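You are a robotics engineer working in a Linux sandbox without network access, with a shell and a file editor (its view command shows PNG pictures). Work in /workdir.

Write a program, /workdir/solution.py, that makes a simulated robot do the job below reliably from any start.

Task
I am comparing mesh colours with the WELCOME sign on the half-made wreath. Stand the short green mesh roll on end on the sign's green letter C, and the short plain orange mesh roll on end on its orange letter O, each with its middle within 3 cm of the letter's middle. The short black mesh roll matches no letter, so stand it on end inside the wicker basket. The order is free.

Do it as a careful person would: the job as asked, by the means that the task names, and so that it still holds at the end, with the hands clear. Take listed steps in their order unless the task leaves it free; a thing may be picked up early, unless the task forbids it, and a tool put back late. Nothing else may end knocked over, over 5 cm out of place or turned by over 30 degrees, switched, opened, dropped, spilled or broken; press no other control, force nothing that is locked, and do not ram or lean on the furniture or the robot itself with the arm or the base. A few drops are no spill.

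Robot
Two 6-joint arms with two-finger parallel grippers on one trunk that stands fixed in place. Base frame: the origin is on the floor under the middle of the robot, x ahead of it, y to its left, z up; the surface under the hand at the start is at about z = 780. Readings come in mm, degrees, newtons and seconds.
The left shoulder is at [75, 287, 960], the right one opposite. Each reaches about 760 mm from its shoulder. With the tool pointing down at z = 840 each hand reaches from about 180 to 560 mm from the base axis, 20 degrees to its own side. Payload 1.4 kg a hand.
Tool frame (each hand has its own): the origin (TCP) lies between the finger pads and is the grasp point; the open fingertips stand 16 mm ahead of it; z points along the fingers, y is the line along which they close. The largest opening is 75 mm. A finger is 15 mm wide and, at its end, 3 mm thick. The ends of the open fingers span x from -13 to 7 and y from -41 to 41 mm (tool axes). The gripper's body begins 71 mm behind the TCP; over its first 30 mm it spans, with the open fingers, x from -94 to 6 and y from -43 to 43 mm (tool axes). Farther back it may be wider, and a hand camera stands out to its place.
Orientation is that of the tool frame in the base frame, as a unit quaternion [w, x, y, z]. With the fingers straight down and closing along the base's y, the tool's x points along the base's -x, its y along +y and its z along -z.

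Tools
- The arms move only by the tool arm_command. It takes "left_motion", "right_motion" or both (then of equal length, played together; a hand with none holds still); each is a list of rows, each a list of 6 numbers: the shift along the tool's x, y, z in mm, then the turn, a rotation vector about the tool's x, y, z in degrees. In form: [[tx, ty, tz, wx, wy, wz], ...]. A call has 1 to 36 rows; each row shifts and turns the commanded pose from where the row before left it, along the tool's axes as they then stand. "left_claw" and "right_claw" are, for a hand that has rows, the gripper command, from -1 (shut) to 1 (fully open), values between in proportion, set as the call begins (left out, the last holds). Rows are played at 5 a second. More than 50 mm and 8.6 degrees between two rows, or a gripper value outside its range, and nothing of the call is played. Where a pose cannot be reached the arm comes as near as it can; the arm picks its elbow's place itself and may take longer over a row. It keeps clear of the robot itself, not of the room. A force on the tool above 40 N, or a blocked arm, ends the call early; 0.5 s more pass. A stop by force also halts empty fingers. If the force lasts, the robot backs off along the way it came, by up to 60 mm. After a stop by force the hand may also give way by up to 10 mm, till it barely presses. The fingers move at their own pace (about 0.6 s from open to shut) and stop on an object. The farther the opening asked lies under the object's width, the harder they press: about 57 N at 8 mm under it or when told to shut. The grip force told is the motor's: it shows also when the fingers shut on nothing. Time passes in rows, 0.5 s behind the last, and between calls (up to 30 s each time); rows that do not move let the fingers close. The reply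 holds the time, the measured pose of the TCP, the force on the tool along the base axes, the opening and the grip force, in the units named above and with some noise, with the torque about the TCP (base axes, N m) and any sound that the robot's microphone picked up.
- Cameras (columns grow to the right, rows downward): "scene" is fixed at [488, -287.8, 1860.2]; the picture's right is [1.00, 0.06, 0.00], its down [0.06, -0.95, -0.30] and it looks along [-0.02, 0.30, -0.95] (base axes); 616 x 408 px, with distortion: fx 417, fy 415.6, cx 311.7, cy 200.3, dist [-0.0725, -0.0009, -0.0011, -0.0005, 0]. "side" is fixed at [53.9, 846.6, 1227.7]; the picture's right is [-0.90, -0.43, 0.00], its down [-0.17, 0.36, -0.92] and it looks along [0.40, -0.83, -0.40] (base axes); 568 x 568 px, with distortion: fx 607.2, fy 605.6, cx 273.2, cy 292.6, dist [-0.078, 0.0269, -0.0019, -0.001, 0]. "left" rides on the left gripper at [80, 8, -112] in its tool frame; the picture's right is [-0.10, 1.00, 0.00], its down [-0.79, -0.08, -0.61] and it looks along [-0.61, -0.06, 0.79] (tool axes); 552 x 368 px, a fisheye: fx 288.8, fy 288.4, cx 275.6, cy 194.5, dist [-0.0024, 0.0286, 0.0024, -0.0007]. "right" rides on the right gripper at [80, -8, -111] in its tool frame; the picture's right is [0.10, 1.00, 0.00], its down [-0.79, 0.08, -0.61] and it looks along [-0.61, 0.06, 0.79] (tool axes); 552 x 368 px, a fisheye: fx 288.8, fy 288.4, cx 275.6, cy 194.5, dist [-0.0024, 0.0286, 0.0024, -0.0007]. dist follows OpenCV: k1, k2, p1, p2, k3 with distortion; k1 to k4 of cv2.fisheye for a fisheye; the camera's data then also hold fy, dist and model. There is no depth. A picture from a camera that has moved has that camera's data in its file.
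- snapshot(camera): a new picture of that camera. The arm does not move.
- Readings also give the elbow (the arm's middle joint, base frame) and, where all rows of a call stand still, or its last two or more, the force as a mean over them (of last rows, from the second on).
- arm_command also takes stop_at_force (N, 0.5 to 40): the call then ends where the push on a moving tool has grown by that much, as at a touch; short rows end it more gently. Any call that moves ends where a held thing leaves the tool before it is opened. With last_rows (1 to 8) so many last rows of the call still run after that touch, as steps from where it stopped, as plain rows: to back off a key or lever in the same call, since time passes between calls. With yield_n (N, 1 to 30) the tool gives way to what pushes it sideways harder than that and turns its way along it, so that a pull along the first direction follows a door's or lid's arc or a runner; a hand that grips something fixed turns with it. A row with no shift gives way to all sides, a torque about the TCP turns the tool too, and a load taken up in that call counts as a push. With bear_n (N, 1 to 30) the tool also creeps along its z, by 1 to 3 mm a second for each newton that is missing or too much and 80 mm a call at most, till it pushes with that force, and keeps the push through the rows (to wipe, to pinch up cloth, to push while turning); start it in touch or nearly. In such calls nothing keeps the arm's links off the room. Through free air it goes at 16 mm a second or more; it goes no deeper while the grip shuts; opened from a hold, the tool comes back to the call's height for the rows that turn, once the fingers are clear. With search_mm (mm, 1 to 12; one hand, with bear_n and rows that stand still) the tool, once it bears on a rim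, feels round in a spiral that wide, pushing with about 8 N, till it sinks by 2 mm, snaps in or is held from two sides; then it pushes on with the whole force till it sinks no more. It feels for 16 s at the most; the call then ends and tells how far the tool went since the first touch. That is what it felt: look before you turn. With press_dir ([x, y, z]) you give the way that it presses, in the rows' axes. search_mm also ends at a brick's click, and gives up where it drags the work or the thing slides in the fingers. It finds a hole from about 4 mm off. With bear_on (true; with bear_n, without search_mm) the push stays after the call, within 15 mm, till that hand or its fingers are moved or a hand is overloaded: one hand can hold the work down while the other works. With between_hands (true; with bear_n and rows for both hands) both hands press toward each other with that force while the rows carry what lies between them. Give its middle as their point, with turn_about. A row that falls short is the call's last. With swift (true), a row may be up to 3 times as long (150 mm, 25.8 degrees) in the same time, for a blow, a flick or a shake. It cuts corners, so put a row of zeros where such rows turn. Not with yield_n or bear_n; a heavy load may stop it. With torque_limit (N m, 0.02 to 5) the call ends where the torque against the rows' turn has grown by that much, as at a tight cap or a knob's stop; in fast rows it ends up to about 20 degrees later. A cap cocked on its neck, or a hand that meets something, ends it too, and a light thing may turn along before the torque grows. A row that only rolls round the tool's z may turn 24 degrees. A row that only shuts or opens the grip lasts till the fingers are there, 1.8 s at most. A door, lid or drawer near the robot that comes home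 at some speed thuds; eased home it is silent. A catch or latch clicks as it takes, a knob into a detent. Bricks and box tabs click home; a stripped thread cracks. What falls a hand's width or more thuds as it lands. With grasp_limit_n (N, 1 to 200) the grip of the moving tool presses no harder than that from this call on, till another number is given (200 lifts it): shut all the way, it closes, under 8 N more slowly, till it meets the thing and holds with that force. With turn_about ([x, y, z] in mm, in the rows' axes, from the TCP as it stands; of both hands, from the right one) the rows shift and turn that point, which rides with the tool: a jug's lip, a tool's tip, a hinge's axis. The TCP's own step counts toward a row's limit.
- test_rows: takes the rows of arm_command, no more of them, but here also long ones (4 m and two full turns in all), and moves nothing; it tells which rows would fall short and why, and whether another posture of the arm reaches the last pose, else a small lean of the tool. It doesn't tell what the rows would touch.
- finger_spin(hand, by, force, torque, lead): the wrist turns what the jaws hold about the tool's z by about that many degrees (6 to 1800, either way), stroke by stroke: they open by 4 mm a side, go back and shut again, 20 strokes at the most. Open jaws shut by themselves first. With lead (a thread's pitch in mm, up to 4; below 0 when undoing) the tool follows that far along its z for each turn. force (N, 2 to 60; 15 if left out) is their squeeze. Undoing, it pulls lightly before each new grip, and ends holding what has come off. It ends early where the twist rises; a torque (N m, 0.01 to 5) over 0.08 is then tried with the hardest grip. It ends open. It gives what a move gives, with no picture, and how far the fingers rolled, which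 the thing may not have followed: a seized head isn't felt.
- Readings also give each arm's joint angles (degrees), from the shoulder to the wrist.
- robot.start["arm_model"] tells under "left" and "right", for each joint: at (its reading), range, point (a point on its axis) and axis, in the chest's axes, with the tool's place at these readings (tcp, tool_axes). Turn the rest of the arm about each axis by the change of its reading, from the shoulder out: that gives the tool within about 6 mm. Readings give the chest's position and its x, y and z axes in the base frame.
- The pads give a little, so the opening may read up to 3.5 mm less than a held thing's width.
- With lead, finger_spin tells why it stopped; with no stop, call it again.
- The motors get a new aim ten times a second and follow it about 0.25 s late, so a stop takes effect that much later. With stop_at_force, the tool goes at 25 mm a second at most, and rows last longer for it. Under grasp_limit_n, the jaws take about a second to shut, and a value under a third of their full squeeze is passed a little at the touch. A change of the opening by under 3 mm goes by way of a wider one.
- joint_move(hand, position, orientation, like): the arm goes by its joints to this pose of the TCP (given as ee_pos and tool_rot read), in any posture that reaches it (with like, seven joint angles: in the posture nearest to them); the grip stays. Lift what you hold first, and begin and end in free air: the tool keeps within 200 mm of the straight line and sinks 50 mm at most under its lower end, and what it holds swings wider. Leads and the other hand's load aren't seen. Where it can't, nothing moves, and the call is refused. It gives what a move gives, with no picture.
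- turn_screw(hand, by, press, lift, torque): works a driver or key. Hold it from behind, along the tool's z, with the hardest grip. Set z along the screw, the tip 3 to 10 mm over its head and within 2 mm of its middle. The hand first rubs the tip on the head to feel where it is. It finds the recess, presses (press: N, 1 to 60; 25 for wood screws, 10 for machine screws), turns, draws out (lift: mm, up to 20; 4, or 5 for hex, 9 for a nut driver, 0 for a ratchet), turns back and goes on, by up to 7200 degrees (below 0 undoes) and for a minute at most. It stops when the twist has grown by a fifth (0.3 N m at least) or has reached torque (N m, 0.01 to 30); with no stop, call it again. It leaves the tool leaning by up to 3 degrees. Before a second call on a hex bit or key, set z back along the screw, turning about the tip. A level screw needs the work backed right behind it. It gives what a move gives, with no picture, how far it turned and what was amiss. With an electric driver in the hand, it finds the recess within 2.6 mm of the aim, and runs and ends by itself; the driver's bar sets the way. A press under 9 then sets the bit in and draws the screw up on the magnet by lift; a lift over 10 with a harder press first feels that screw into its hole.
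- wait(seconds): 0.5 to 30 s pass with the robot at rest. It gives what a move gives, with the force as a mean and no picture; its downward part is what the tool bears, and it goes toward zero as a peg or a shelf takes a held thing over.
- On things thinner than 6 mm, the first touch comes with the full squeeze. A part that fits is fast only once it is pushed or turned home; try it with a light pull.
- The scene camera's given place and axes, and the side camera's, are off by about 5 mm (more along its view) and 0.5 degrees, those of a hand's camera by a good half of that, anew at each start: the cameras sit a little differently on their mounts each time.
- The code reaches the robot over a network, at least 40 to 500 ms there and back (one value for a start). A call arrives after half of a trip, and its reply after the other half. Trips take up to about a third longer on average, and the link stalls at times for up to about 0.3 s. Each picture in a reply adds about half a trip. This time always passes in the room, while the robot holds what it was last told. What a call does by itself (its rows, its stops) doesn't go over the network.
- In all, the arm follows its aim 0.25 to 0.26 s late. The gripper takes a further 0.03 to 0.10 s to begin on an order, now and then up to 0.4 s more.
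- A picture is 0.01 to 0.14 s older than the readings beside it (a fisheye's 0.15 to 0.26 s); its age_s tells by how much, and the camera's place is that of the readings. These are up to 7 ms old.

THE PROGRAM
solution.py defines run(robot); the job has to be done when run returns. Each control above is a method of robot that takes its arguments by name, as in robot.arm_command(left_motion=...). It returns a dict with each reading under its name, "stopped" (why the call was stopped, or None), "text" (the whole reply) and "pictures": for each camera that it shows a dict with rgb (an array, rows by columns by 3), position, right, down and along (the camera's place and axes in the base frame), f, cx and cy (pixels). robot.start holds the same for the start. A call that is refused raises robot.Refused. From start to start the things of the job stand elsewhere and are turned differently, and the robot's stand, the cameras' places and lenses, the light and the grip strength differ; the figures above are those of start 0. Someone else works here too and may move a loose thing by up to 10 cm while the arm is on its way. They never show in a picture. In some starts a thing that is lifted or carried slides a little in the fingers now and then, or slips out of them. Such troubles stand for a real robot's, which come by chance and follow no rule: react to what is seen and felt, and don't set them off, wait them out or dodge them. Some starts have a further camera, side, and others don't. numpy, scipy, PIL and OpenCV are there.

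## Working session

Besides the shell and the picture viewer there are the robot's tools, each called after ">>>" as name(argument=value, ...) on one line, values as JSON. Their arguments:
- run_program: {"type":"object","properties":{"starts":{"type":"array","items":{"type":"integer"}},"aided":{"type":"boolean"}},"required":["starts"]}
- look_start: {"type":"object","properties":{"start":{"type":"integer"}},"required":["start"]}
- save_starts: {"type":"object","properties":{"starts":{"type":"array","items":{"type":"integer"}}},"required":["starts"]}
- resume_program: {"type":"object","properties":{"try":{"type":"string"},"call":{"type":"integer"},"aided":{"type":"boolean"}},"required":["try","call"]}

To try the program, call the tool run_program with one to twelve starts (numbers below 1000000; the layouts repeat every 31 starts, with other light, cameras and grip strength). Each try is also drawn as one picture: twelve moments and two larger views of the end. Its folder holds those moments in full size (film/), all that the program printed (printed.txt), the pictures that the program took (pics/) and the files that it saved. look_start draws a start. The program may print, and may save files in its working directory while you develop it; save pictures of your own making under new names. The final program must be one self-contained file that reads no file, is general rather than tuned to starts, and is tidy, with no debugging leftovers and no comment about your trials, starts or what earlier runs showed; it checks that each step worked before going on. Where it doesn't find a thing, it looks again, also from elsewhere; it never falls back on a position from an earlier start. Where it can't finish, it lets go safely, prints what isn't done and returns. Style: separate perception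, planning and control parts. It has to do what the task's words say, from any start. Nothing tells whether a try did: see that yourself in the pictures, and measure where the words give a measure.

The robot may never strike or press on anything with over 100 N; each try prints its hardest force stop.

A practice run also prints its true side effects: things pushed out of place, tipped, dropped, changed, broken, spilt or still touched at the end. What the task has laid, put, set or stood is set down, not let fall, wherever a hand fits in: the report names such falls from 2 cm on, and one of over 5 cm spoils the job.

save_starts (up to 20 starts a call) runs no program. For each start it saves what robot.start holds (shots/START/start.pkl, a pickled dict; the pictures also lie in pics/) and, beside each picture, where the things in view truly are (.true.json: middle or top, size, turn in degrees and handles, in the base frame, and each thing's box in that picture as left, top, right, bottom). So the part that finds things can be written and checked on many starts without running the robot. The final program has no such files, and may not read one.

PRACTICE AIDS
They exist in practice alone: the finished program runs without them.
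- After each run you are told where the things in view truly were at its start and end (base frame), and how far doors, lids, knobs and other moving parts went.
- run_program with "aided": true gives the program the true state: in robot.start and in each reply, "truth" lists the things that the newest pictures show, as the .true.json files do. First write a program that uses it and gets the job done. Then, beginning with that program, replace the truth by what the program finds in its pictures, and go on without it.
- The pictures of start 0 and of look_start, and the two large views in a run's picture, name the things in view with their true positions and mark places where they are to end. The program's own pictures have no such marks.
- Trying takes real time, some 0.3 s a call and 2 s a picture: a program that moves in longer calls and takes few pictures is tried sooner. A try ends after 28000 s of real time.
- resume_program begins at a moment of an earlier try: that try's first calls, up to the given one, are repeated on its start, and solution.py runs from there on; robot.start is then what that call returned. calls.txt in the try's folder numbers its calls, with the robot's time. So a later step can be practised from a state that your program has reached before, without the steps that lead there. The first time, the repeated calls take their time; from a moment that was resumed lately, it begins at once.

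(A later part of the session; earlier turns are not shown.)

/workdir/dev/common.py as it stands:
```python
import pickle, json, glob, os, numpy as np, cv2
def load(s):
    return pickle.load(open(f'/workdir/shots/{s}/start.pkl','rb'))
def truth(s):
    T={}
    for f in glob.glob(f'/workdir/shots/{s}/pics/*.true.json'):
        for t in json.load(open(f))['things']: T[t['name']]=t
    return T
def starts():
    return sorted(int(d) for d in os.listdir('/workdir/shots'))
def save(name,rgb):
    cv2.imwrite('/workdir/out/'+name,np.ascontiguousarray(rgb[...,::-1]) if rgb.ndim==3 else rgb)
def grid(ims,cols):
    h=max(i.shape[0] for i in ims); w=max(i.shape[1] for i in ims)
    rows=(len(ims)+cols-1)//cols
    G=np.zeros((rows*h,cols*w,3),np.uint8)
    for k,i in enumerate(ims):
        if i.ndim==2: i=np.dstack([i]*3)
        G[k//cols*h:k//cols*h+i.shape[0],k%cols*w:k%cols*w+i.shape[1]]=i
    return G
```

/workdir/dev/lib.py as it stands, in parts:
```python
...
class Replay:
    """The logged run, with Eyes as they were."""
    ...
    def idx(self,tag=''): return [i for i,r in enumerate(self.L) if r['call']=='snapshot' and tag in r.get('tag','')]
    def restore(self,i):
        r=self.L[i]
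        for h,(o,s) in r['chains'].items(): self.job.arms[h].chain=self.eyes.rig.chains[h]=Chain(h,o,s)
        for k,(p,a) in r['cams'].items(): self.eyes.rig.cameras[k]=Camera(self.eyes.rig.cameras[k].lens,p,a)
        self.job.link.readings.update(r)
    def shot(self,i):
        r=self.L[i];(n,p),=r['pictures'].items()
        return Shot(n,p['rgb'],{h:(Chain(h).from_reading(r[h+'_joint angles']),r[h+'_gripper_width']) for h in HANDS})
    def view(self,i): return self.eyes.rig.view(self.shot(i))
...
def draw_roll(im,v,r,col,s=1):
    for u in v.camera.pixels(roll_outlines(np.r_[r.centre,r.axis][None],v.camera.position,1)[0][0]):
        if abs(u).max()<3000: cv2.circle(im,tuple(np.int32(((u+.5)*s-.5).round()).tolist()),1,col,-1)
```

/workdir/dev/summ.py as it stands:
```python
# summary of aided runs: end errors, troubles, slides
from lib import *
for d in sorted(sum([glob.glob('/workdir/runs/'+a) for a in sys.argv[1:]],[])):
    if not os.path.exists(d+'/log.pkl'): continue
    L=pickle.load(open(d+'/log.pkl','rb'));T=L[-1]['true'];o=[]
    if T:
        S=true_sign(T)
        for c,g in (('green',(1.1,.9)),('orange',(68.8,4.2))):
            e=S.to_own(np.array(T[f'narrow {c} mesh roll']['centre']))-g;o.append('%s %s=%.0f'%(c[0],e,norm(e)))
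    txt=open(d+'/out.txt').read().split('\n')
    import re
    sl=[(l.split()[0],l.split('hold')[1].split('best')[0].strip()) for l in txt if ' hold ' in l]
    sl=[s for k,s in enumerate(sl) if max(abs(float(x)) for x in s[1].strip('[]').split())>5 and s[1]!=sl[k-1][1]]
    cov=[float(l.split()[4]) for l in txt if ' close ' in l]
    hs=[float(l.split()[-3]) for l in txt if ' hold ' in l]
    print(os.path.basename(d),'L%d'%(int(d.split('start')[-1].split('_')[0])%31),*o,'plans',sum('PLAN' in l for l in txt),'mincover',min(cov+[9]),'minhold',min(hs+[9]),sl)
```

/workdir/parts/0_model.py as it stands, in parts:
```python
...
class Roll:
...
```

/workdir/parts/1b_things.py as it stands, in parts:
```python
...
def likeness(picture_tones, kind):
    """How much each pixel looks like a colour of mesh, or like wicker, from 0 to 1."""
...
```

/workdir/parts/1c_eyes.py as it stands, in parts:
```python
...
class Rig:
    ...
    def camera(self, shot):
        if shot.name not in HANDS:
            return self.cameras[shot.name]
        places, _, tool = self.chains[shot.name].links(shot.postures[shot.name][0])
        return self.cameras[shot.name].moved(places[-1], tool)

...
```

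>>> run_program(starts=[200,201,202,203,204,205,206,207,208,209,210,211], aided=true)

```text
start 200: the program ran to its end; ended at 327 s after 182 calls; force stops 0; side effects: none; picture: runs/016_start200/film.png
truly, at the start (base frame, mm): narrow black mesh roll middle [450.0, 112.0, 850.0], turned -107.0 degrees; basket top [411.0, 380.0, 788.0], turned 69.0 degrees; narrow green mesh roll middle [407.0, 21.0, 850.0], turned -178.0 degrees; welcome sign middle [763.0, 22.0, 801.0], turned -84.0 degrees; narrow orange mesh roll middle [444.0, -169.0, 850.0], turned -167.0 degrees; sign face top [774.0, -99.0, 803.0], turned -85.0 degrees; narrow white mesh roll middle [332.0, -350.0, 850.0], turned -90.0 degrees; curl basket middle [411.0, 380.0, 825.0], turned 69.0 degrees
truly, at the end (base frame, mm): narrow black mesh roll middle [406.0, 377.0, 858.0], turned -131.0 degrees; basket top [411.0, 380.0, 788.0], turned 69.0 degrees; narrow green mesh roll middle [761.0, 30.0, 873.0], turned -171.0 degrees; welcome sign middle [763.0, 22.0, 801.0], turned -84.0 degrees; narrow orange mesh roll middle [770.0, -55.0, 873.0], turned -167.0 degrees; sign face top [774.0, -99.0, 803.0], turned -85.0 degrees; narrow white mesh roll middle [332.0, -350.0, 850.0], turned -90.0 degrees; curl basket middle [411.0, 380.0, 825.0], turned 69.0 degrees
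Done: all three rolls stand in their places.
cpu 132 s, 78 pictures

start 201: the program ran to its end; ended at 392 s after 180 calls; force stops 0; side effects: none; picture: runs/016_start201/film.png
truly, at the start (base frame, mm): narrow black mesh roll middle [476.0, -10.0, 850.0], turned 101.0 degrees; basket top [419.0, 244.0, 788.0], turned -88.0 degrees; narrow green mesh roll middle [474.0, -110.0, 850.0], turned 17.0 degrees; welcome sign middle [763.0, -28.0, 801.0], turned -84.0 degrees; narrow orange mesh roll middle [307.0, -181.0, 850.0], turned -10.0 degrees; sign face top [774.0, -149.0, 803.0], turned -85.0 degrees; curl basket middle [419.0, 244.0, 825.0], turned -88.0 degrees; narrow white mesh roll middle [354.0, -400.0, 850.0], turned -90.0 degrees
truly, at the end (base frame, mm): narrow black mesh roll middle [425.0, 241.0, 858.0], turned 131.0 degrees; basket top [419.0, 244.0, 788.0], turned -88.0 degrees; narrow green mesh roll middle [758.0, -21.0, 873.0], turned -14.0 degrees; welcome sign middle [763.0, -28.0, 801.0], turned -84.0 degrees; narrow orange mesh roll middle [769.0, -101.0, 873.0], turned -34.0 degrees; sign face top [774.0, -149.0, 803.0], turned -85.0 degrees; narrow white mesh roll middle [354.0, -400.0, 850.0], turned -90.0 degrees; curl basket middle [419.0, 244.0, 825.0], turned -88.0 degrees
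Done: all three rolls stand in their places.
cpu 130 s, 78 pictures

start 202: the program ran to its end; ended at 335 s after 178 calls; force stops 0; side effects: none; picture: runs/016_start202/film.png
truly, at the start (base frame, mm): narrow black mesh roll middle [532.0, -115.0, 850.0], turned -75.0 degrees; basket top [438.0, 192.0, 788.0], turned 135.0 degrees; narrow green mesh roll middle [356.0, -157.0, 850.0], turned -102.0 degrees; welcome sign middle [813.0, -178.0, 801.0], turned -84.0 degrees; narrow orange mesh roll middle [448.0, -216.0, 850.0], turned 98.0 degrees; sign face top [824.0, -299.0, 803.0], turned -85.0 degrees; curl basket middle [438.0, 192.0, 825.0], turned 135.0 degrees; narrow white mesh roll middle [381.0, -550.0, 850.0], turned -90.0 degrees
truly, at the end (base frame, mm): narrow black mesh roll middle [445.0, 193.0, 858.0], turned -63.0 degrees; basket top [438.0, 192.0, 788.0], turned 135.0 degrees; narrow green mesh roll middle [809.0, -166.0, 873.0], turned -150.0 degrees; welcome sign middle [813.0, -178.0, 801.0], turned -84.0 degrees; narrow orange mesh roll middle [816.0, -252.0, 873.0], turned 46.0 degrees; sign face top [824.0, -299.0, 803.0], turned -85.0 degrees; narrow white mesh roll middle [381.0, -550.0, 850.0], turned -90.0 degrees; curl basket middle [438.0, 192.0, 825.0], turned 135.0 degrees
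Done: all three rolls stand in their places.
cpu 131 s, 78 pictures

start 203: the program ran to its end; ended at 406 s after 187 calls; force stops 0; side effects: none; picture: runs/016_start203/film.png
truly, at the start (base frame, mm): narrow black mesh roll middle [324.0, -66.0, 850.0], turned -44.0 degrees; basket top [412.0, 153.0, 789.0], turned -147.0 degrees; narrow green mesh roll middle [493.0, -195.0, 850.0], turned 151.0 degrees; welcome sign middle [763.0, -78.0, 801.0], turned -84.0 degrees; narrow orange mesh roll middle [430.0, -346.0, 850.0], turned 2.0 degrees; sign face top [774.0, -199.0, 803.0], turned -85.0 degrees; curl basket middle [412.0, 153.0, 826.0], turned -147.0 degrees; narrow white mesh roll middle [385.0, -542.0, 850.0], turned -90.0 degrees
truly, at the end (base frame, mm): narrow black mesh roll middle [406.0, 151.0, 859.0], turned -32.0 degrees; basket top [412.0, 153.0, 789.0], turned -147.0 degrees; narrow green mesh roll middle [765.0, -65.0, 873.0], turned 158.0 degrees; welcome sign middle [763.0, -78.0, 801.0], turned -84.0 degrees; narrow orange mesh roll middle [768.0, -153.0, 873.0], turned 39.0 degrees; sign face top [774.0, -199.0, 803.0], turned -85.0 degrees; narrow white mesh roll middle [385.0, -542.0, 850.0], turned -90.0 degrees; curl basket middle [412.0, 153.0, 826.0], turned -147.0 degrees
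Done: all three rolls stand in their places.
cpu 138 s, 84 pictures

start 204: the program ran to its end; ended at 344 s after 180 calls; force stops 0; side effects: none; picture: runs/016_start204/film.png
truly, at the start (base frame, mm): narrow black mesh roll middle [480.0, -51.0, 850.0], turned -129.0 degrees; basket top [364.0, 164.0, 788.0], turned -97.0 degrees; narrow green mesh roll middle [417.0, -148.0, 850.0], turned 179.0 degrees; welcome sign middle [763.0, -28.0, 801.0], turned -84.0 degrees; narrow orange mesh roll middle [463.0, -350.0, 850.0], turned -65.0 degrees; sign face top [774.0, -149.0, 803.0], turned -85.0 degrees; curl basket middle [364.0, 164.0, 825.0], turned -97.0 degrees; narrow white mesh roll middle [385.0, -514.0, 850.0], turned -90.0 degrees
truly, at the end (base frame, mm): narrow black mesh roll middle [370.0, 160.0, 858.0], turned -111.0 degrees; basket top [364.0, 164.0, 788.0], turned -97.0 degrees; narrow green mesh roll middle [758.0, -23.0, 873.0], turned -176.0 degrees; welcome sign middle [763.0, -28.0, 801.0], turned -84.0 degrees; narrow orange mesh roll middle [771.0, -99.0, 873.0], turned -41.0 degrees; sign face top [774.0, -149.0, 803.0], turned -85.0 degrees; narrow white mesh roll middle [385.0, -514.0, 850.0], turned -90.0 degrees; curl basket middle [364.0, 164.0, 825.0], turned -97.0 degrees
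Done: all three rolls stand in their places.
cpu 131 s, 78 pictures

start 205: the program ran to its end; ended at 338 s after 177 calls; force stops 0; side effects: none; picture: runs/016_start205/film.png
truly, at the start (base frame, mm): narrow black mesh roll middle [396.0, -173.0, 850.0], turned 80.0 degrees; basket top [362.0, 17.0, 788.0], turned 4.0 degrees; narrow green mesh roll middle [493.0, -402.0, 850.0], turned 75.0 degrees; welcome sign middle [763.0, -228.0, 801.0], turned -84.0 degrees; narrow orange mesh roll middle [347.0, -474.0, 850.0], turned 103.0 degrees; sign face top [775.0, -349.0, 803.0], turned -85.0 degrees; curl basket middle [362.0, 17.0, 825.0], turned 4.0 degrees; narrow white mesh roll middle [385.0, -703.0, 850.0], turned -90.0 degrees; flat striped mesh piece middle [612.0, 450.0, 782.0], its own corners [[517.0, 577.0, 787.0], [517.0, 323.0, 790.0], [707.0, 323.0, 790.0], [707.0, 577.0, 787.0]], 100% lying open
truly, at the end (base frame, mm): narrow black mesh roll middle [359.0, 9.0, 858.0], turned 104.0 degrees; narrow green mesh roll middle [760.0, -216.0, 873.0], turned 57.0 degrees; welcome sign middle [763.0, -228.0, 801.0], turned -84.0 degrees; narrow orange mesh roll middle [775.0, -301.0, 873.0], turned 158.0 degrees; sign face top [775.0, -349.0, 803.0], turned -85.0 degrees
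Done: all three rolls stand in their places.
cpu 132 s, 78 pictures

start 206: the program ran to its end; ended at 472 s after 294 calls; force stops 0; side effects: none; picture: runs/016_start206/film.png
truly, at the start (base frame, mm): narrow black mesh roll middle [413.0, -67.0, 850.0], turned -177.0 degrees; basket top [405.0, 186.0, 788.0], turned 123.0 degrees; narrow green mesh roll middle [404.0, -196.0, 850.0], turned -88.0 degrees; welcome sign middle [763.0, -128.0, 801.0], turned -84.0 degrees; narrow orange mesh roll middle [404.0, -301.0, 850.0], turned -77.0 degrees; sign face top [774.0, -249.0, 803.0], turned -85.0 degrees; curl basket middle [405.0, 186.0, 825.0], turned 123.0 degrees; narrow white mesh roll middle [313.0, -500.0, 850.0], turned -90.0 degrees
truly, at the end (base frame, mm): narrow black mesh roll middle [409.0, 181.0, 858.0], turned -141.0 degrees; basket top [405.0, 186.0, 788.0], turned 123.0 degrees; narrow green mesh roll middle [767.0, -119.0, 873.0], turned -160.0 degrees; welcome sign middle [763.0, -128.0, 801.0], turned -84.0 degrees; narrow orange mesh roll middle [773.0, -204.0, 873.0], turned -84.0 degrees; sign face top [774.0, -249.0, 803.0], turned -85.0 degrees; narrow white mesh roll middle [313.0, -500.0, 850.0], turned -90.0 degrees; curl basket middle [405.0, 186.0, 825.0], turned 123.0 degrees
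Trying again to set the green roll down: the right arm stopped: out of reach.
Done: all three rolls stand in their places.
cpu 202 s, 125 pictures

start 207: the program ran to its end; ended at 395 s after 175 calls; force stops 0; side effects: none; picture: runs/016_start207/film.png
truly, at the start (base frame, mm): narrow black mesh roll middle [340.0, -101.0, 850.0], turned -109.0 degrees; basket top [461.0, 159.0, 789.0], turned 23.0 degrees; narrow green mesh roll middle [386.0, -180.0, 850.0], turned -90.0 degrees; welcome sign middle [813.0, -178.0, 801.0], turned -84.0 degrees; narrow orange mesh roll middle [473.0, -262.0, 850.0], turned 56.0 degrees; sign face top [824.0, -299.0, 803.0], turned -85.0 degrees; curl basket middle [461.0, 159.0, 826.0], turned 23.0 degrees; narrow white mesh roll middle [386.0, -550.0, 850.0], turned -90.0 degrees
truly, at the end (base frame, mm): narrow black mesh roll middle [460.0, 158.0, 859.0], turned -73.0 degrees; basket top [461.0, 159.0, 789.0], turned 23.0 degrees; narrow green mesh roll middle [813.0, -171.0, 873.0], turned -135.0 degrees; welcome sign middle [813.0, -178.0, 801.0], turned -84.0 degrees; narrow orange mesh roll middle [824.0, -254.0, 873.0], turned 26.0 degrees; sign face top [824.0, -299.0, 803.0], turned -85.0 degrees; narrow white mesh roll middle [386.0, -550.0, 850.0], turned -90.0 degrees; curl basket middle [461.0, 159.0, 826.0], turned 23.0 degrees
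Done: all three rolls stand in their places.
cpu 130 s, 78 pictures

start 208: the program ran to its end; ended at 314 s after 181 calls; force stops 0; side effects: none; picture: runs/016_start208/film.png
truly, at the start (base frame, mm): narrow black mesh roll middle [488.0, -83.0, 850.0], turned -14.0 degrees; basket top [459.0, 229.0, 789.0], turned 162.0 degrees; narrow green mesh roll middle [457.0, -179.0, 850.0], turned 102.0 degrees; welcome sign middle [813.0, -178.0, 801.0], turned -84.0 degrees; narrow orange mesh roll middle [360.0, -433.0, 850.0], turned -174.0 degrees; sign face top [824.0, -299.0, 803.0], turned -85.0 degrees; curl basket middle [459.0, 229.0, 826.0], turned 162.0 degrees; narrow white mesh roll middle [367.0, -550.0, 850.0], turned -90.0 degrees
truly, at the end (base frame, mm): narrow black mesh roll middle [454.0, 232.0, 859.0], turned -32.0 degrees; basket top [459.0, 229.0, 789.0], turned 162.0 degrees; narrow green mesh roll middle [808.0, -169.0, 873.0], turned 90.0 degrees; welcome sign middle [813.0, -178.0, 801.0], turned -84.0 degrees; narrow orange mesh roll middle [817.0, -252.0, 873.0], turned -91.0 degrees; sign face top [824.0, -299.0, 803.0], turned -85.0 degrees; narrow white mesh roll middle [367.0, -550.0, 850.0], turned -90.0 degrees; curl basket middle [459.0, 229.0, 826.0], turned 162.0 degrees
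Done: all three rolls stand in their places.
cpu 133 s, 78 pictures

start 209: the program ran to its end; ended at 319 s after 181 calls; force stops 0; side effects: none; picture: runs/016_start209/film.png
truly, at the start (base frame, mm): narrow black mesh roll middle [336.0, 142.0, 850.0], turned -16.0 degrees; basket top [321.0, 468.0, 788.0], turned 1.0 degrees; narrow green mesh roll middle [258.0, 110.0, 850.0], turned -5.0 degrees; welcome sign middle [713.0, 22.0, 801.0], turned -84.0 degrees; narrow orange mesh roll middle [410.0, -75.0, 850.0], turned 110.0 degrees; sign face top [724.0, -99.0, 803.0], turned -85.0 degrees; curl basket middle [321.0, 468.0, 825.0], turned 1.0 degrees; narrow white mesh roll middle [335.0, -296.0, 850.0], turned -90.0 degrees
truly, at the end (base frame, mm): narrow black mesh roll middle [325.0, 464.0, 858.0], turned 8.0 degrees; narrow green mesh roll middle [711.0, 31.0, 873.0], turned 56.0 degrees; welcome sign middle [713.0, 22.0, 801.0], turned -84.0 degrees; narrow orange mesh roll middle [721.0, -50.0, 873.0], turned 92.0 degrees; sign face top [724.0, -99.0, 803.0], turned -85.0 degrees; narrow white mesh roll middle [335.0, -296.0, 850.0], turned -90.0 degrees; curl basket middle [321.0, 468.0, 825.0], turned 1.0 degrees
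Done: all three rolls stand in their places.
cpu 140 s, 78 pictures

start 210: the program ran to its end; ended at 303 s after 180 calls; force stops 0; side effects: none; picture: runs/016_start210/film.png
truly, at the start (base frame, mm): narrow black mesh roll middle [384.0, -331.0, 850.0], turned -116.0 degrees; basket top [411.0, -124.0, 788.0], turned -107.0 degrees; narrow green mesh roll middle [385.0, -438.0, 850.0], turned -90.0 degrees; welcome sign middle [763.0, -328.0, 801.0], turned -84.0 degrees; narrow orange mesh roll middle [306.0, -597.0, 850.0], turned 132.0 degrees; sign face top [775.0, -449.0, 803.0], turned -85.0 degrees; flat striped mesh piece middle [612.0, 350.0, 782.0], its own corners [[517.0, 477.0, 787.0], [517.0, 223.0, 790.0], [707.0, 223.0, 790.0], [707.0, 477.0, 787.0]], 100% lying open; narrow white mesh roll middle [385.0, -808.0, 850.0], turned -90.0 degrees
truly, at the end (base frame, mm): narrow black mesh roll middle [405.0, -130.0, 858.0], turned -134.0 degrees; basket top [411.0, -124.0, 788.0], turned -107.0 degrees; narrow green mesh roll middle [761.0, -316.0, 873.0], turned -90.0 degrees; welcome sign middle [763.0, -328.0, 801.0], turned -84.0 degrees; narrow orange mesh roll middle [771.0, -402.0, 873.0], turned 174.0 degrees; sign face top [775.0, -449.0, 803.0], turned -85.0 degrees; curl basket middle [411.0, -124.0, 825.0], turned -107.0 degrees
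Done: all three rolls stand in their places.
cpu 131 s, 78 pictures

start 211: the program ran to its end; ended at 319 s after 181 calls; force stops 0; side effects: none; picture: runs/016_start211/film.png
truly, at the start (base frame, mm): narrow black mesh roll middle [482.0, -15.0, 850.0], turned 56.0 degrees; basket top [429.0, 171.0, 789.0], turned 176.0 degrees; narrow green mesh roll middle [492.0, -138.0, 850.0], turned -42.0 degrees; welcome sign middle [763.0, 22.0, 801.0], turned -84.0 degrees; narrow orange mesh roll middle [385.0, -202.0, 850.0], turned -90.0 degrees; sign face top [774.0, -99.0, 803.0], turned -85.0 degrees; curl basket middle [429.0, 171.0, 826.0], turned 176.0 degrees; narrow white mesh roll middle [385.0, -432.0, 850.0], turned -90.0 degrees
truly, at the end (base frame, mm): narrow black mesh roll middle [423.0, 169.0, 859.0], turned 68.0 degrees; basket top [429.0, 171.0, 789.0], turned 176.0 degrees; narrow green mesh roll middle [757.0, 35.0, 873.0], turned -42.0 degrees; welcome sign middle [763.0, 22.0, 801.0], turned -84.0 degrees; narrow orange mesh roll middle [768.0, -53.0, 873.0], turned -65.0 degrees; sign face top [774.0, -99.0, 803.0], turned -85.0 degrees; narrow white mesh roll middle [385.0, -432.0, 850.0], turned -90.0 degrees; curl basket middle [429.0, 171.0, 826.0], turned 176.0 degrees
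Done: all three rolls stand in their places.
cpu 128 s, 78 pictures
```

```bash
cd /workdir/dev && python3 summ.py '016*'
```

```text
016_start200 L14 g [-9.3 -2.1]=9 o [ 8.5 -5.3]=10 plans 3 mincover 0.44 minhold 0.9 []
016_start201 L15 g [-8.6 -5.1]=10 o [ 4.4 -5.9]=7 plans 3 mincover 0.6 minhold 0.88 []
016_start202 L16 g [-13.5  -3.6]=14 o [ 5.1 -9. ]=10 plans 3 mincover 0.57 minhold 0.83 []
016_start203 L17 g [-13.8   2.4]=14 o [ 6.3 -7.1]=9 plans 3 mincover 0.6 minhold 0.84 []
016_start204 L18 g [-6.6 -5.3]=8 o [ 2.6 -3.7]=5 plans 3 mincover 0.61 minhold 0.95 []
016_start205 L19 g [-13.3  -2.6]=14 o [ 5.1  0.1]=5 plans 3 mincover 0.54 minhold 0.92 []
016_start206 L20 g [-9.6  4. ]=10 o [ 7.8 -2.2]=8 plans 5 mincover 0.54 minhold 0.63 [('269', '[-13.5  -2.    3.6]')]
016_start207 L21 g [-8.1 -0.2]=8 o [ 7.9 -1.2]=8 plans 3 mincover 0.59 minhold 0.8 []
016_start208 L22 g [-10.6  -4.9]=12 o [ 5.2 -8. ]=10 plans 3 mincover 0.53 minhold 0.9 []
016_start209 L23 g [-10.3  -1.9]=10 o [ 3.6 -3.8]=5 plans 3 mincover 0.48 minhold 0.52 []
016_start210 L24 g [-13.2  -1.6]=13 o [ 5.6 -4. ]=7 plans 3 mincover 0.43 minhold 0.85 []
016_start211 L25 g [-14.7  -5.5]=16 o [ 6.3 -7.1]=9 plans 3 mincover 0.59 minhold 0.88 []
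```

```bash
cd /workdir && cut -d'|' -f1 runs/016_start206/out.txt | cut -c1-260 | sed -n '1,200p' | grep -v glance | tail -48; grep hold runs/016_start209/out.txt
```

```text
51  close pick black 0.68 moved 1.1 [-0.3 -0.7  0.1] tilt [-0.2  0.1  0. ] err [-0.5 -6.4  1.7]
56  close pick black 0.61 moved 4.2 [-2.5  2.1  2. ] tilt [-0.   0.3 -0. ] err [-3.1 -4.3  3.7]
64  hold [0. 0. 0.] best [0. 0. 0.] 0.98 old 0.98
72  hold [0. 0. 0.] best [0. 0. 0.] 0.94 old 0.94
79  hold [0. 0. 0.] best [ 0.4 -0.8 -0.4] 0.94 old 0.94
83  close confirm black 0.59 moved 5.0 [ 2.5  1.1 -2.3] tilt [ 1.1 -0.2 -0. ] err [-2.   2.2 -0.6]
89 survey [] green [-6.5  0.4  0.2] orange [-6.2  0.2 -3.3] white [123.3 345.9 -10.6] black [-3.9  2.5  1.7] basket [-6.  -1.1 -0.2] sign [ -2.7   0.7 -84.7] 
89 PLAN orange right 2.4 [ 393.6 -300.8  886.8   12.    -1.3   26.2] [ 763.8 -202.6  912.     6.     0.    25. ] True [75.2  1.6]
97  close pick orange 0.63 moved 6.0 [3.4 2.  1.6] tilt [ 0.2 -1.4  0. ] err [-2.6  3.5 -1.7]
100  close pick orange 0.64 moved 3.4 [ 1.3 -1.6  2.2] tilt [-0.  -0.3 -0. ] err [-1.2  1.9  0.5]
104  close pick orange 0.88 moved 2.0 [-0.4 -0.8  0.7] tilt [-0.7  0.2  0. ] err [-1.6  1.1  1.2]
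110  hold [0. 0. 0.] best [0. 0. 0.] 0.97 old 0.97
118  hold [0. 0. 0.] best [ 0.4 -0.8 -1.2] 0.94 old 0.94
127  hold [0. 0. 0.] best [ 0.4 -0.8 -1.2] 0.95 old 0.95
131  close confirm orange 0.76 moved 3.9 [ 2.1 -1.7 -1.7] tilt [ 0.2  0.6 -0. ] err [2.2 1.4 1.4]
137 survey [] green [-6.5  0.4  0.2] white [123.3 345.9 -10.6] black [-3.9  2.5  1.7] orange [-0.3  3.   3.1] basket [-6.  -1.1 -0.2] sign [ -2.7   0.7 -84.7] 
137 PLAN green right 20.2 [ 395.1 -199.1  890.3   48.     0.9   56.1] [563.2  25.2 890.   30.    0.   55. ] False [-172.3 -177.6]
145  close pick green 0.70 moved 5.3 [ 3.   3.  -2.5] tilt [ 0.2 -0.2 -0. ] err [-1.   8.1 -2.3]
148  close pick green 0.69 moved 1.2 [ 0.  -0.6  0.6] tilt [ 0.2  0.2 -0. ] err [-1.   7.5 -1.8]
152  close pick green 0.72 moved 3.2 [-0.3 -1.1  1.5] tilt [-1.1  0.   0. ] err [-1.3  6.4 -0.3]
158  hold [0. 0. 0.] best [0. 0. 0.] 0.98 old 0.98
Trying again to set the green roll down: the right arm stopped: out of reach.
163  hold [0. 0. 0.] best [0. 0. 0.] 0.96 old 0.96
171  hold [0. 0. 0.] best [ 0.4 -0.4 -0.4] 0.94 old 0.94
178  hold [0. 0. 0.] best [0. 0. 0.] 0.95 old 0.95
182  close confirm green 0.59 moved 5.6 [ 3.6  0.2 -1.9] tilt [ 1.2 -0.5 -0. ] err [ 0.7  4.7 -1. ]
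188 survey [] white [204.4 540.   -7.5] black [-3.9  2.5  1.7] orange [-0.3  3.   3.1] green [-4.7  2.4  1. ] basket [-6.  -1.1 -0.2] sign [ -2.7   0.7 -84.7] 
188 PLAN green left 34.5 [562.4  30.5 893.  -12.    0.   45. ] [545.2 -66.6 890.  -42.    0.   45. ] False [ -76.8 -205.2]
196  close pick green 0.58 moved 6.3 [ 4.8 -1.2 -0.7] tilt [-0.3  1.  -0. ] err [-0.3  0.2  0.3]
199  close pick green 0.54 moved 4.4 [-1.2  3.2  1.3] tilt [-0.1 -0.6  0. ] err [-1.5  3.4  1.6]
206  close pick green 0.77 moved 2.1 [-1.1 -0.5  1. ] tilt [ 0.3 -0.3  0. ] err [-2.5  2.9  2.6]
212  hold [0. 0. 0.] best [0. 0. 0.] 0.96 old 0.96
220  hold [0. 0. 0.] best [0. 0. 0.] 0.96 old 0.96
222  hold [0. 0. 0.] best [0. 0. 0.] 0.96 old 0.96
230  hold [0. 0. 0.] best [0. 0. 0.] 0.97 old 0.97
236  hold [0. 0. 0.] best [0. 0. 0.] 0.97 old 0.97
240  close confirm green 0.57 moved 3.5 [ 1.8 -0.9 -2.3] tilt [ 0.3  0.2 -0. ] err [-1.3 -2.   2.3]
246 survey [] white [216.2 587.7   1.3] black [-3.9  2.5  1.7] orange [-0.3  3.   3.1] green [-3.3  0.3  4.6] basket [-6.  -1.1 -0.2] sign [ -2.7   0.7 -84.7] 
246 PLAN green right 6.8 [545.2 -71.7 896.6  24.    0.   10. ] [ 748.  -115.5  912.8  -24.     1.2    8.4] True [-11.  -3.]
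254  close pick green 0.54 moved 8.3 [ 3.6  0.6 -6.1] tilt [ 0.4  0.9 -0. ] err [ 0.7  2.2 -1.5]
257  close pick green 0.75 moved 4.8 [-0.8  1.9  2.5] tilt [ 0.1 -1.3  0. ] err [-0.1  4.1  1. ]
263  close pick green 0.67 moved 2.1 [-1.3  0.2 -0.1] tilt [ 0.2 -0.6 -0. ] err [-1.4  4.3  0.9]
269  hold [-13.5  -2.    3.6] best [-13.5  -2.    3.6] 0.63 old 0.15
277  hold [-13.5  -2.    3.6] best [-13.9  -2.4   4.4] 0.66 old 0.66
284  hold [-13.5  -2.    3.6] best [-13.5  -2.4   3.6] 0.67 old 0.67
288  close confirm green 0.70 moved 8.7 [ 8.4 -0.5  1.3] tilt [ 0.1 -0.1 -0. ] err [-0.1 -2.2  2.2]
294 survey [] white [234.3 722.8  -7.8] black [-3.9  2.5  1.7] orange [-0.3  3.   3.1] green [-8.5  2.   0.9] basket [-6.  -1.1 -0.2] sign [ -2.7   0.7 -84.7] 
Done: all three rolls stand in their places.
61  hold [0. 0. 0.] best [0. 0. 0.] 0.96 old 0.96
69  hold [0. 0. 0.] best [ 0.4 -1.2 -1.2] 0.92 old 0.92
77  hold [0. 0. 0.] best [ 0.4 -1.2 -1.2] 0.92 old 0.92
108  hold [0. 0. 0.] best [-3.   2.4  2. ] 0.59 old 0.55
116  hold [0. 0. 0.] best [0.  0.  0.4] 0.53 old 0.53
122  hold [0. 0. 0.] best [-3.8  2.8  2.4] 0.52 old 0.49
153  hold [0. 0. 0.] best [0. 0. 0.] 0.97 old 0.97
161  hold [0. 0. 0.] best [ 0.   0.  -0.4] 0.90 old 0.90
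171  hold [0. 0. 0.] best [ 0.   0.4 -0.4] 0.89 old 0.89
```

```bash
cd /workdir && head -3 runs/016_start206/out.txt | cut -c1-400; grep -h '^40 survey\|^3[0-9] survey\|^4[0-9] survey' runs/01[456]*/out.txt | sed 's/.*white \(\[[^]]*\]\).*\/\([^/]*\)$/\1 \2/'; cd dev; cat > sv2.py <<'E'
# show all pictures of the survey at log index i (with the first shots if 'f'), with world drawn
from lib import *
R=Replay(sys.argv[1]);i=int(sys.argv[2]);R.restore(i)
shots=[R.shot(k) for k in R.idx() if R.L[k]['group']==R.L[i]['group']]
if 'f' in sys.argv[3:]: shots=R.eyes.first_shots+shots
W=R.L[i].get('world');ims=[]
for sh in shots:
    v=R.eyes.rig.view(sh);im=sh.rgb.copy()
    if 'v' in sys.argv[3:]: im[np.isnan(v.veil[...,0]),2]=160
    for a in sys.argv[3:]:
        if len(a)>1: im=np.uint8(im*.4+150*likeness(v.tones,a)[...,None])
    if W:
        for c,r in W['rolls'].items(): draw_roll(im,v,Roll(**r),(255,255,0) if c!='white' else (255,0,255))
    ims.append(im[:420])
save('sv.png',grid(ims,4 if len(ims)>4 else 2))
E
python3 sv2.py 016_start206 40 f v
```

```text
40 survey [] green [-6.5  0.4  0.2] orange [-6.2  0.2 -3.3] black [-4.2  3.   0.4] white [123.3 345.9 -10.6] basket [-6.  -1.1 -0.2] sign [ -2.7   0.7 -84.7] | 3.9 4.0 / 5.8 5.7 5.7 5.7 / 9.1 4.0 4.1 2.6 / 6.5 2.2 1.8 2.0 / 6.1 2.2 1.5 1.4 / 2.0 1.5 2.3 1.7
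40 PLAN black left 3.2 [405.6 -60.5 890.5 -54.    0.8  55.4] [394.3 186.4 898.  -18.    0.   55. ] True [-344.4 -330.7]
46 glance [] green [-6.5  0.4  0.2] orange [-6.2  0.2 -3.3] black [-4.2  3.   0.4] white [123.3 345.9 -10.6] basket [-6.  -1.1 -0.2] sign [ -2.7   0.7 -84.7] | 2.4 2.5 / 2.0 2.0 2.0 2.0 2.0 / 4.8 2.2 2.0 1.3 4.8 / 3.5 3.5 1.3 1.0 3.5 / 2.9 0.9 1.0 2.4 2.9 / 0.9 1.1 0.9 0.5 1.1
[-8.6 -0.4  1.5]  2.9 2.3 1.6 1.5
[196.6 409.1 -10.4]  2.3 2.5 2.0 2.1
[-19.1  24.9  -4. ]  1.9 1.1 1.2 1.3
[-14.4   1.    1. ]  4.0 3.8 1.3 1.3
[ 3.9 -1.7 -1.1]  2.6 2.3 1.9 1.6
[ 0.4 -2.8  1.6]  5.4 2.0 1.7 1.9
[-2.5  4.8  2.2]  3.6 1.7 3.6 1.4
[ 1.6 -0.3  1.1]  3.1 1.3 1.1 2.9
[ 5.2 -2.9 -1.9]  4.6 2.4 4.5 1.6
[-2.6 -3.6  0.7]  3.4 1.6 1.3 1.0
[-1.4  2.   4.9]  3.6 1.9 1.6 1.7
[-6.  -2.3  0.4]  2.9 2.7 3.1 3.0
[-0.2 -6.2 -6. ]  4.0 2.5 2.3 1.7
[ 2.9 -0.5 -0.8]  4.0 2.2 1.8 4.0
[-9.1 -0.7 -1.6]  4.0 1.0 1.6 3.6
[-2.4 -4.6 -1. ]  2.2 1.5 1.6 1.3
[123.3 345.9 -10.6]  2.0 1.5 2.3 1.7
[-2.6 -3.8  1.4]  3.5 1.8 1.8 1.6
[168.8 473.2  -6.8]  1.1 2.2 2.2 0.9
[-14.1  -1.    1.8]  4.5 2.0 2.0 1.4
[-12.6  -1.4  -6.7]  1.7 1.5 0.9 1.4
[-3.8 -1.7  0.9]  2.3 1.7 1.8 1.3
```

View /workdir/out/sv.png

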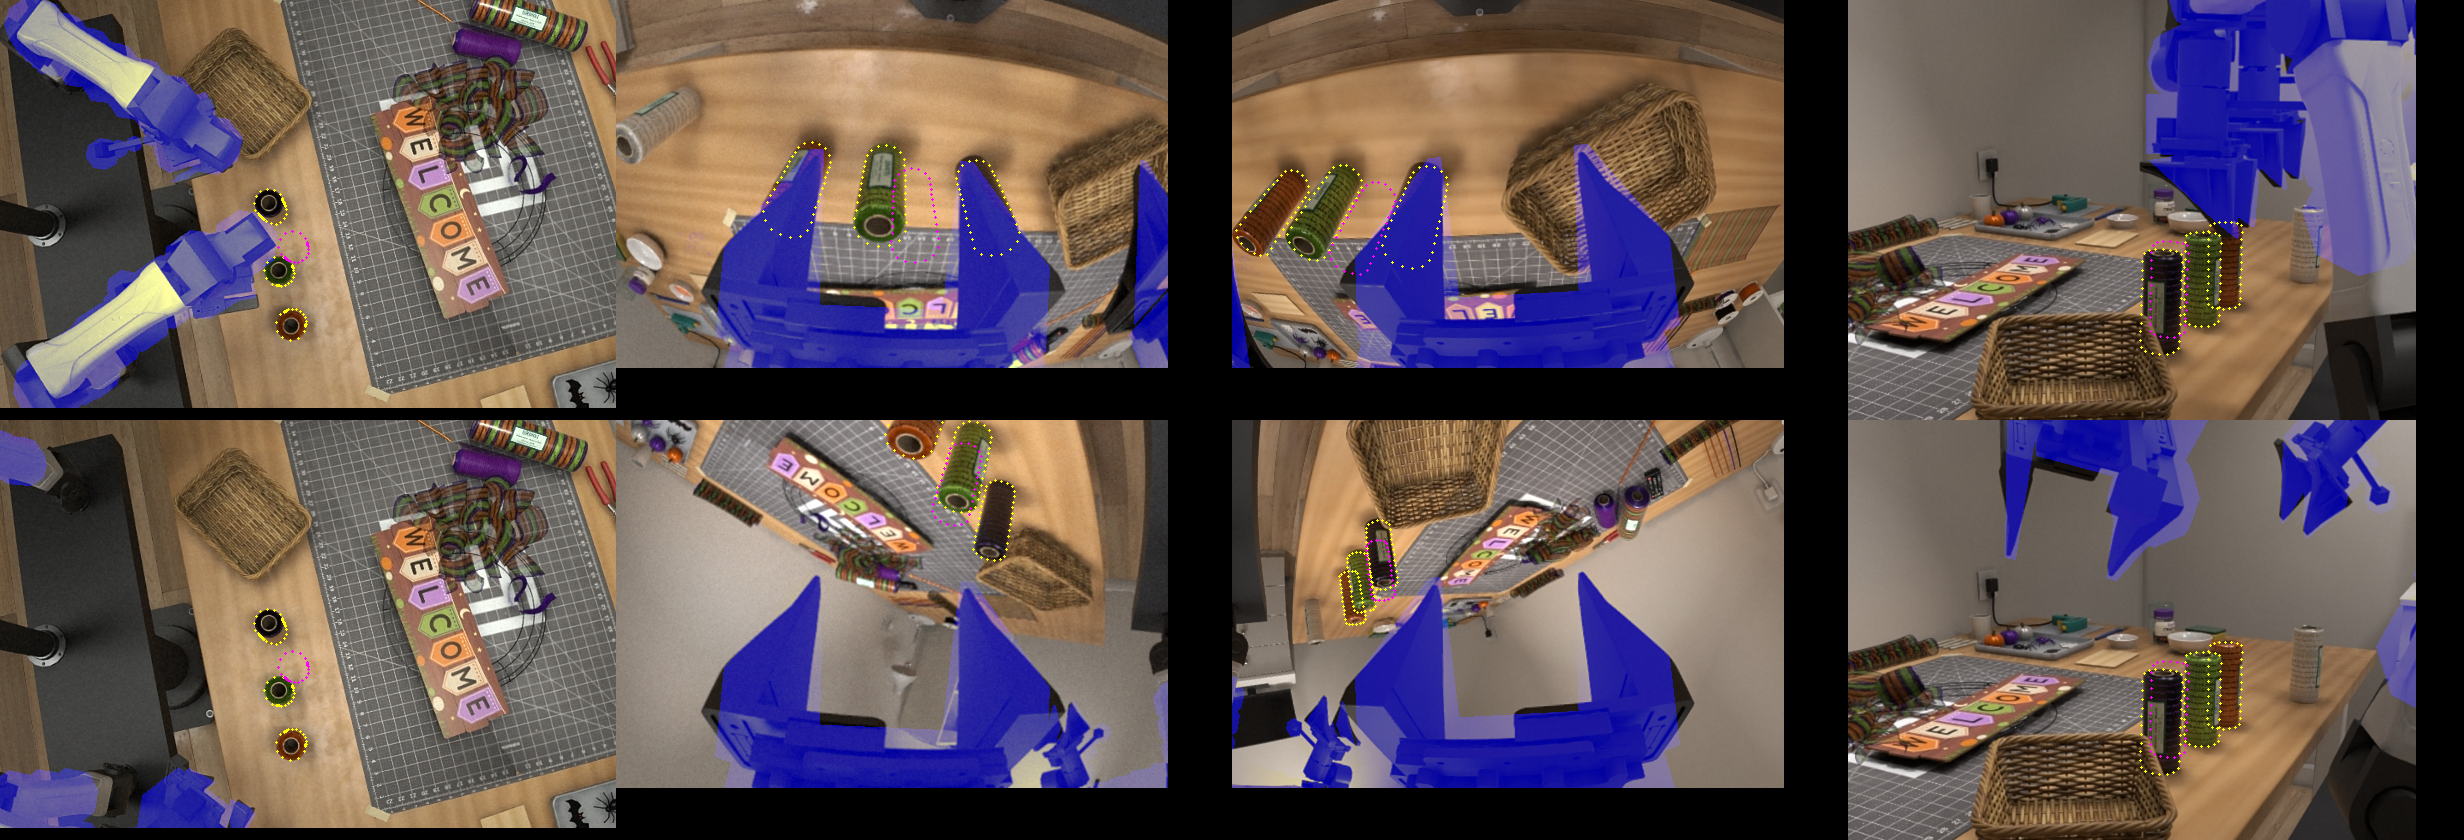

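```bash
cd /workdir/dev && python3 sv2.py 015_start150 92 white; cat > mkfirst.py <<'E'
from lib import *
out=[]
for d in sorted(sum([glob.glob('/workdir/runs/'+a) for a in sys.argv[1:]],[])):
    R=Replay(os.path.basename(d));i=next(i for i,r in enumerate(R.L) if 'world' in r);R.restore(i)
    def raw(sh,tag):
        v=R.eyes.rig.view(sh); lens={k:x for k,x in v.camera.lens.items() if k!='rgb'}
        return dict(name=sh.name,rgb=sh.rgb,lens=lens,pos=v.camera.position,axes=v.camera.axes,veil=np.isnan(v.veil),tag=tag)
    V=[raw(s,'first') for s in R.eyes.first_shots]+[raw(R.shot(k),R.L[k]['tag']) for k in R.idx() if k<=i]
    out.append(dict(run=R.run,views=V,world=R.L[i]['world'],true=R.L[i]['true']))
pickle.dump(out,open('/workdir/out/first.pkl','wb'));print(len(out),[(v['tag'],v['name']) for v in V])
E
python3 mkfirst.py '01[456]*'
```

```text
22 [('first', 'scene'), ('first', 'right'), ('first', 'left'), ('first', 'side'), ('calibrate', 'scene'), ('calibrate', 'side'), ('calibrate/tour', 'left'), ('calibrate/tour', 'left'), ('calibrate/tour', 'left'), ('calibrate/tour', 'left'), ('calibrate/tour', 'right'), ('calibrate/tour', 'right'), ('calibrate/tour', 'right'), ('calibrate/tour', 'right'), ('look_round', 'scene'), ('look_round', 'right'), ('look_round', 'left'), ('look_round', 'side')]
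```

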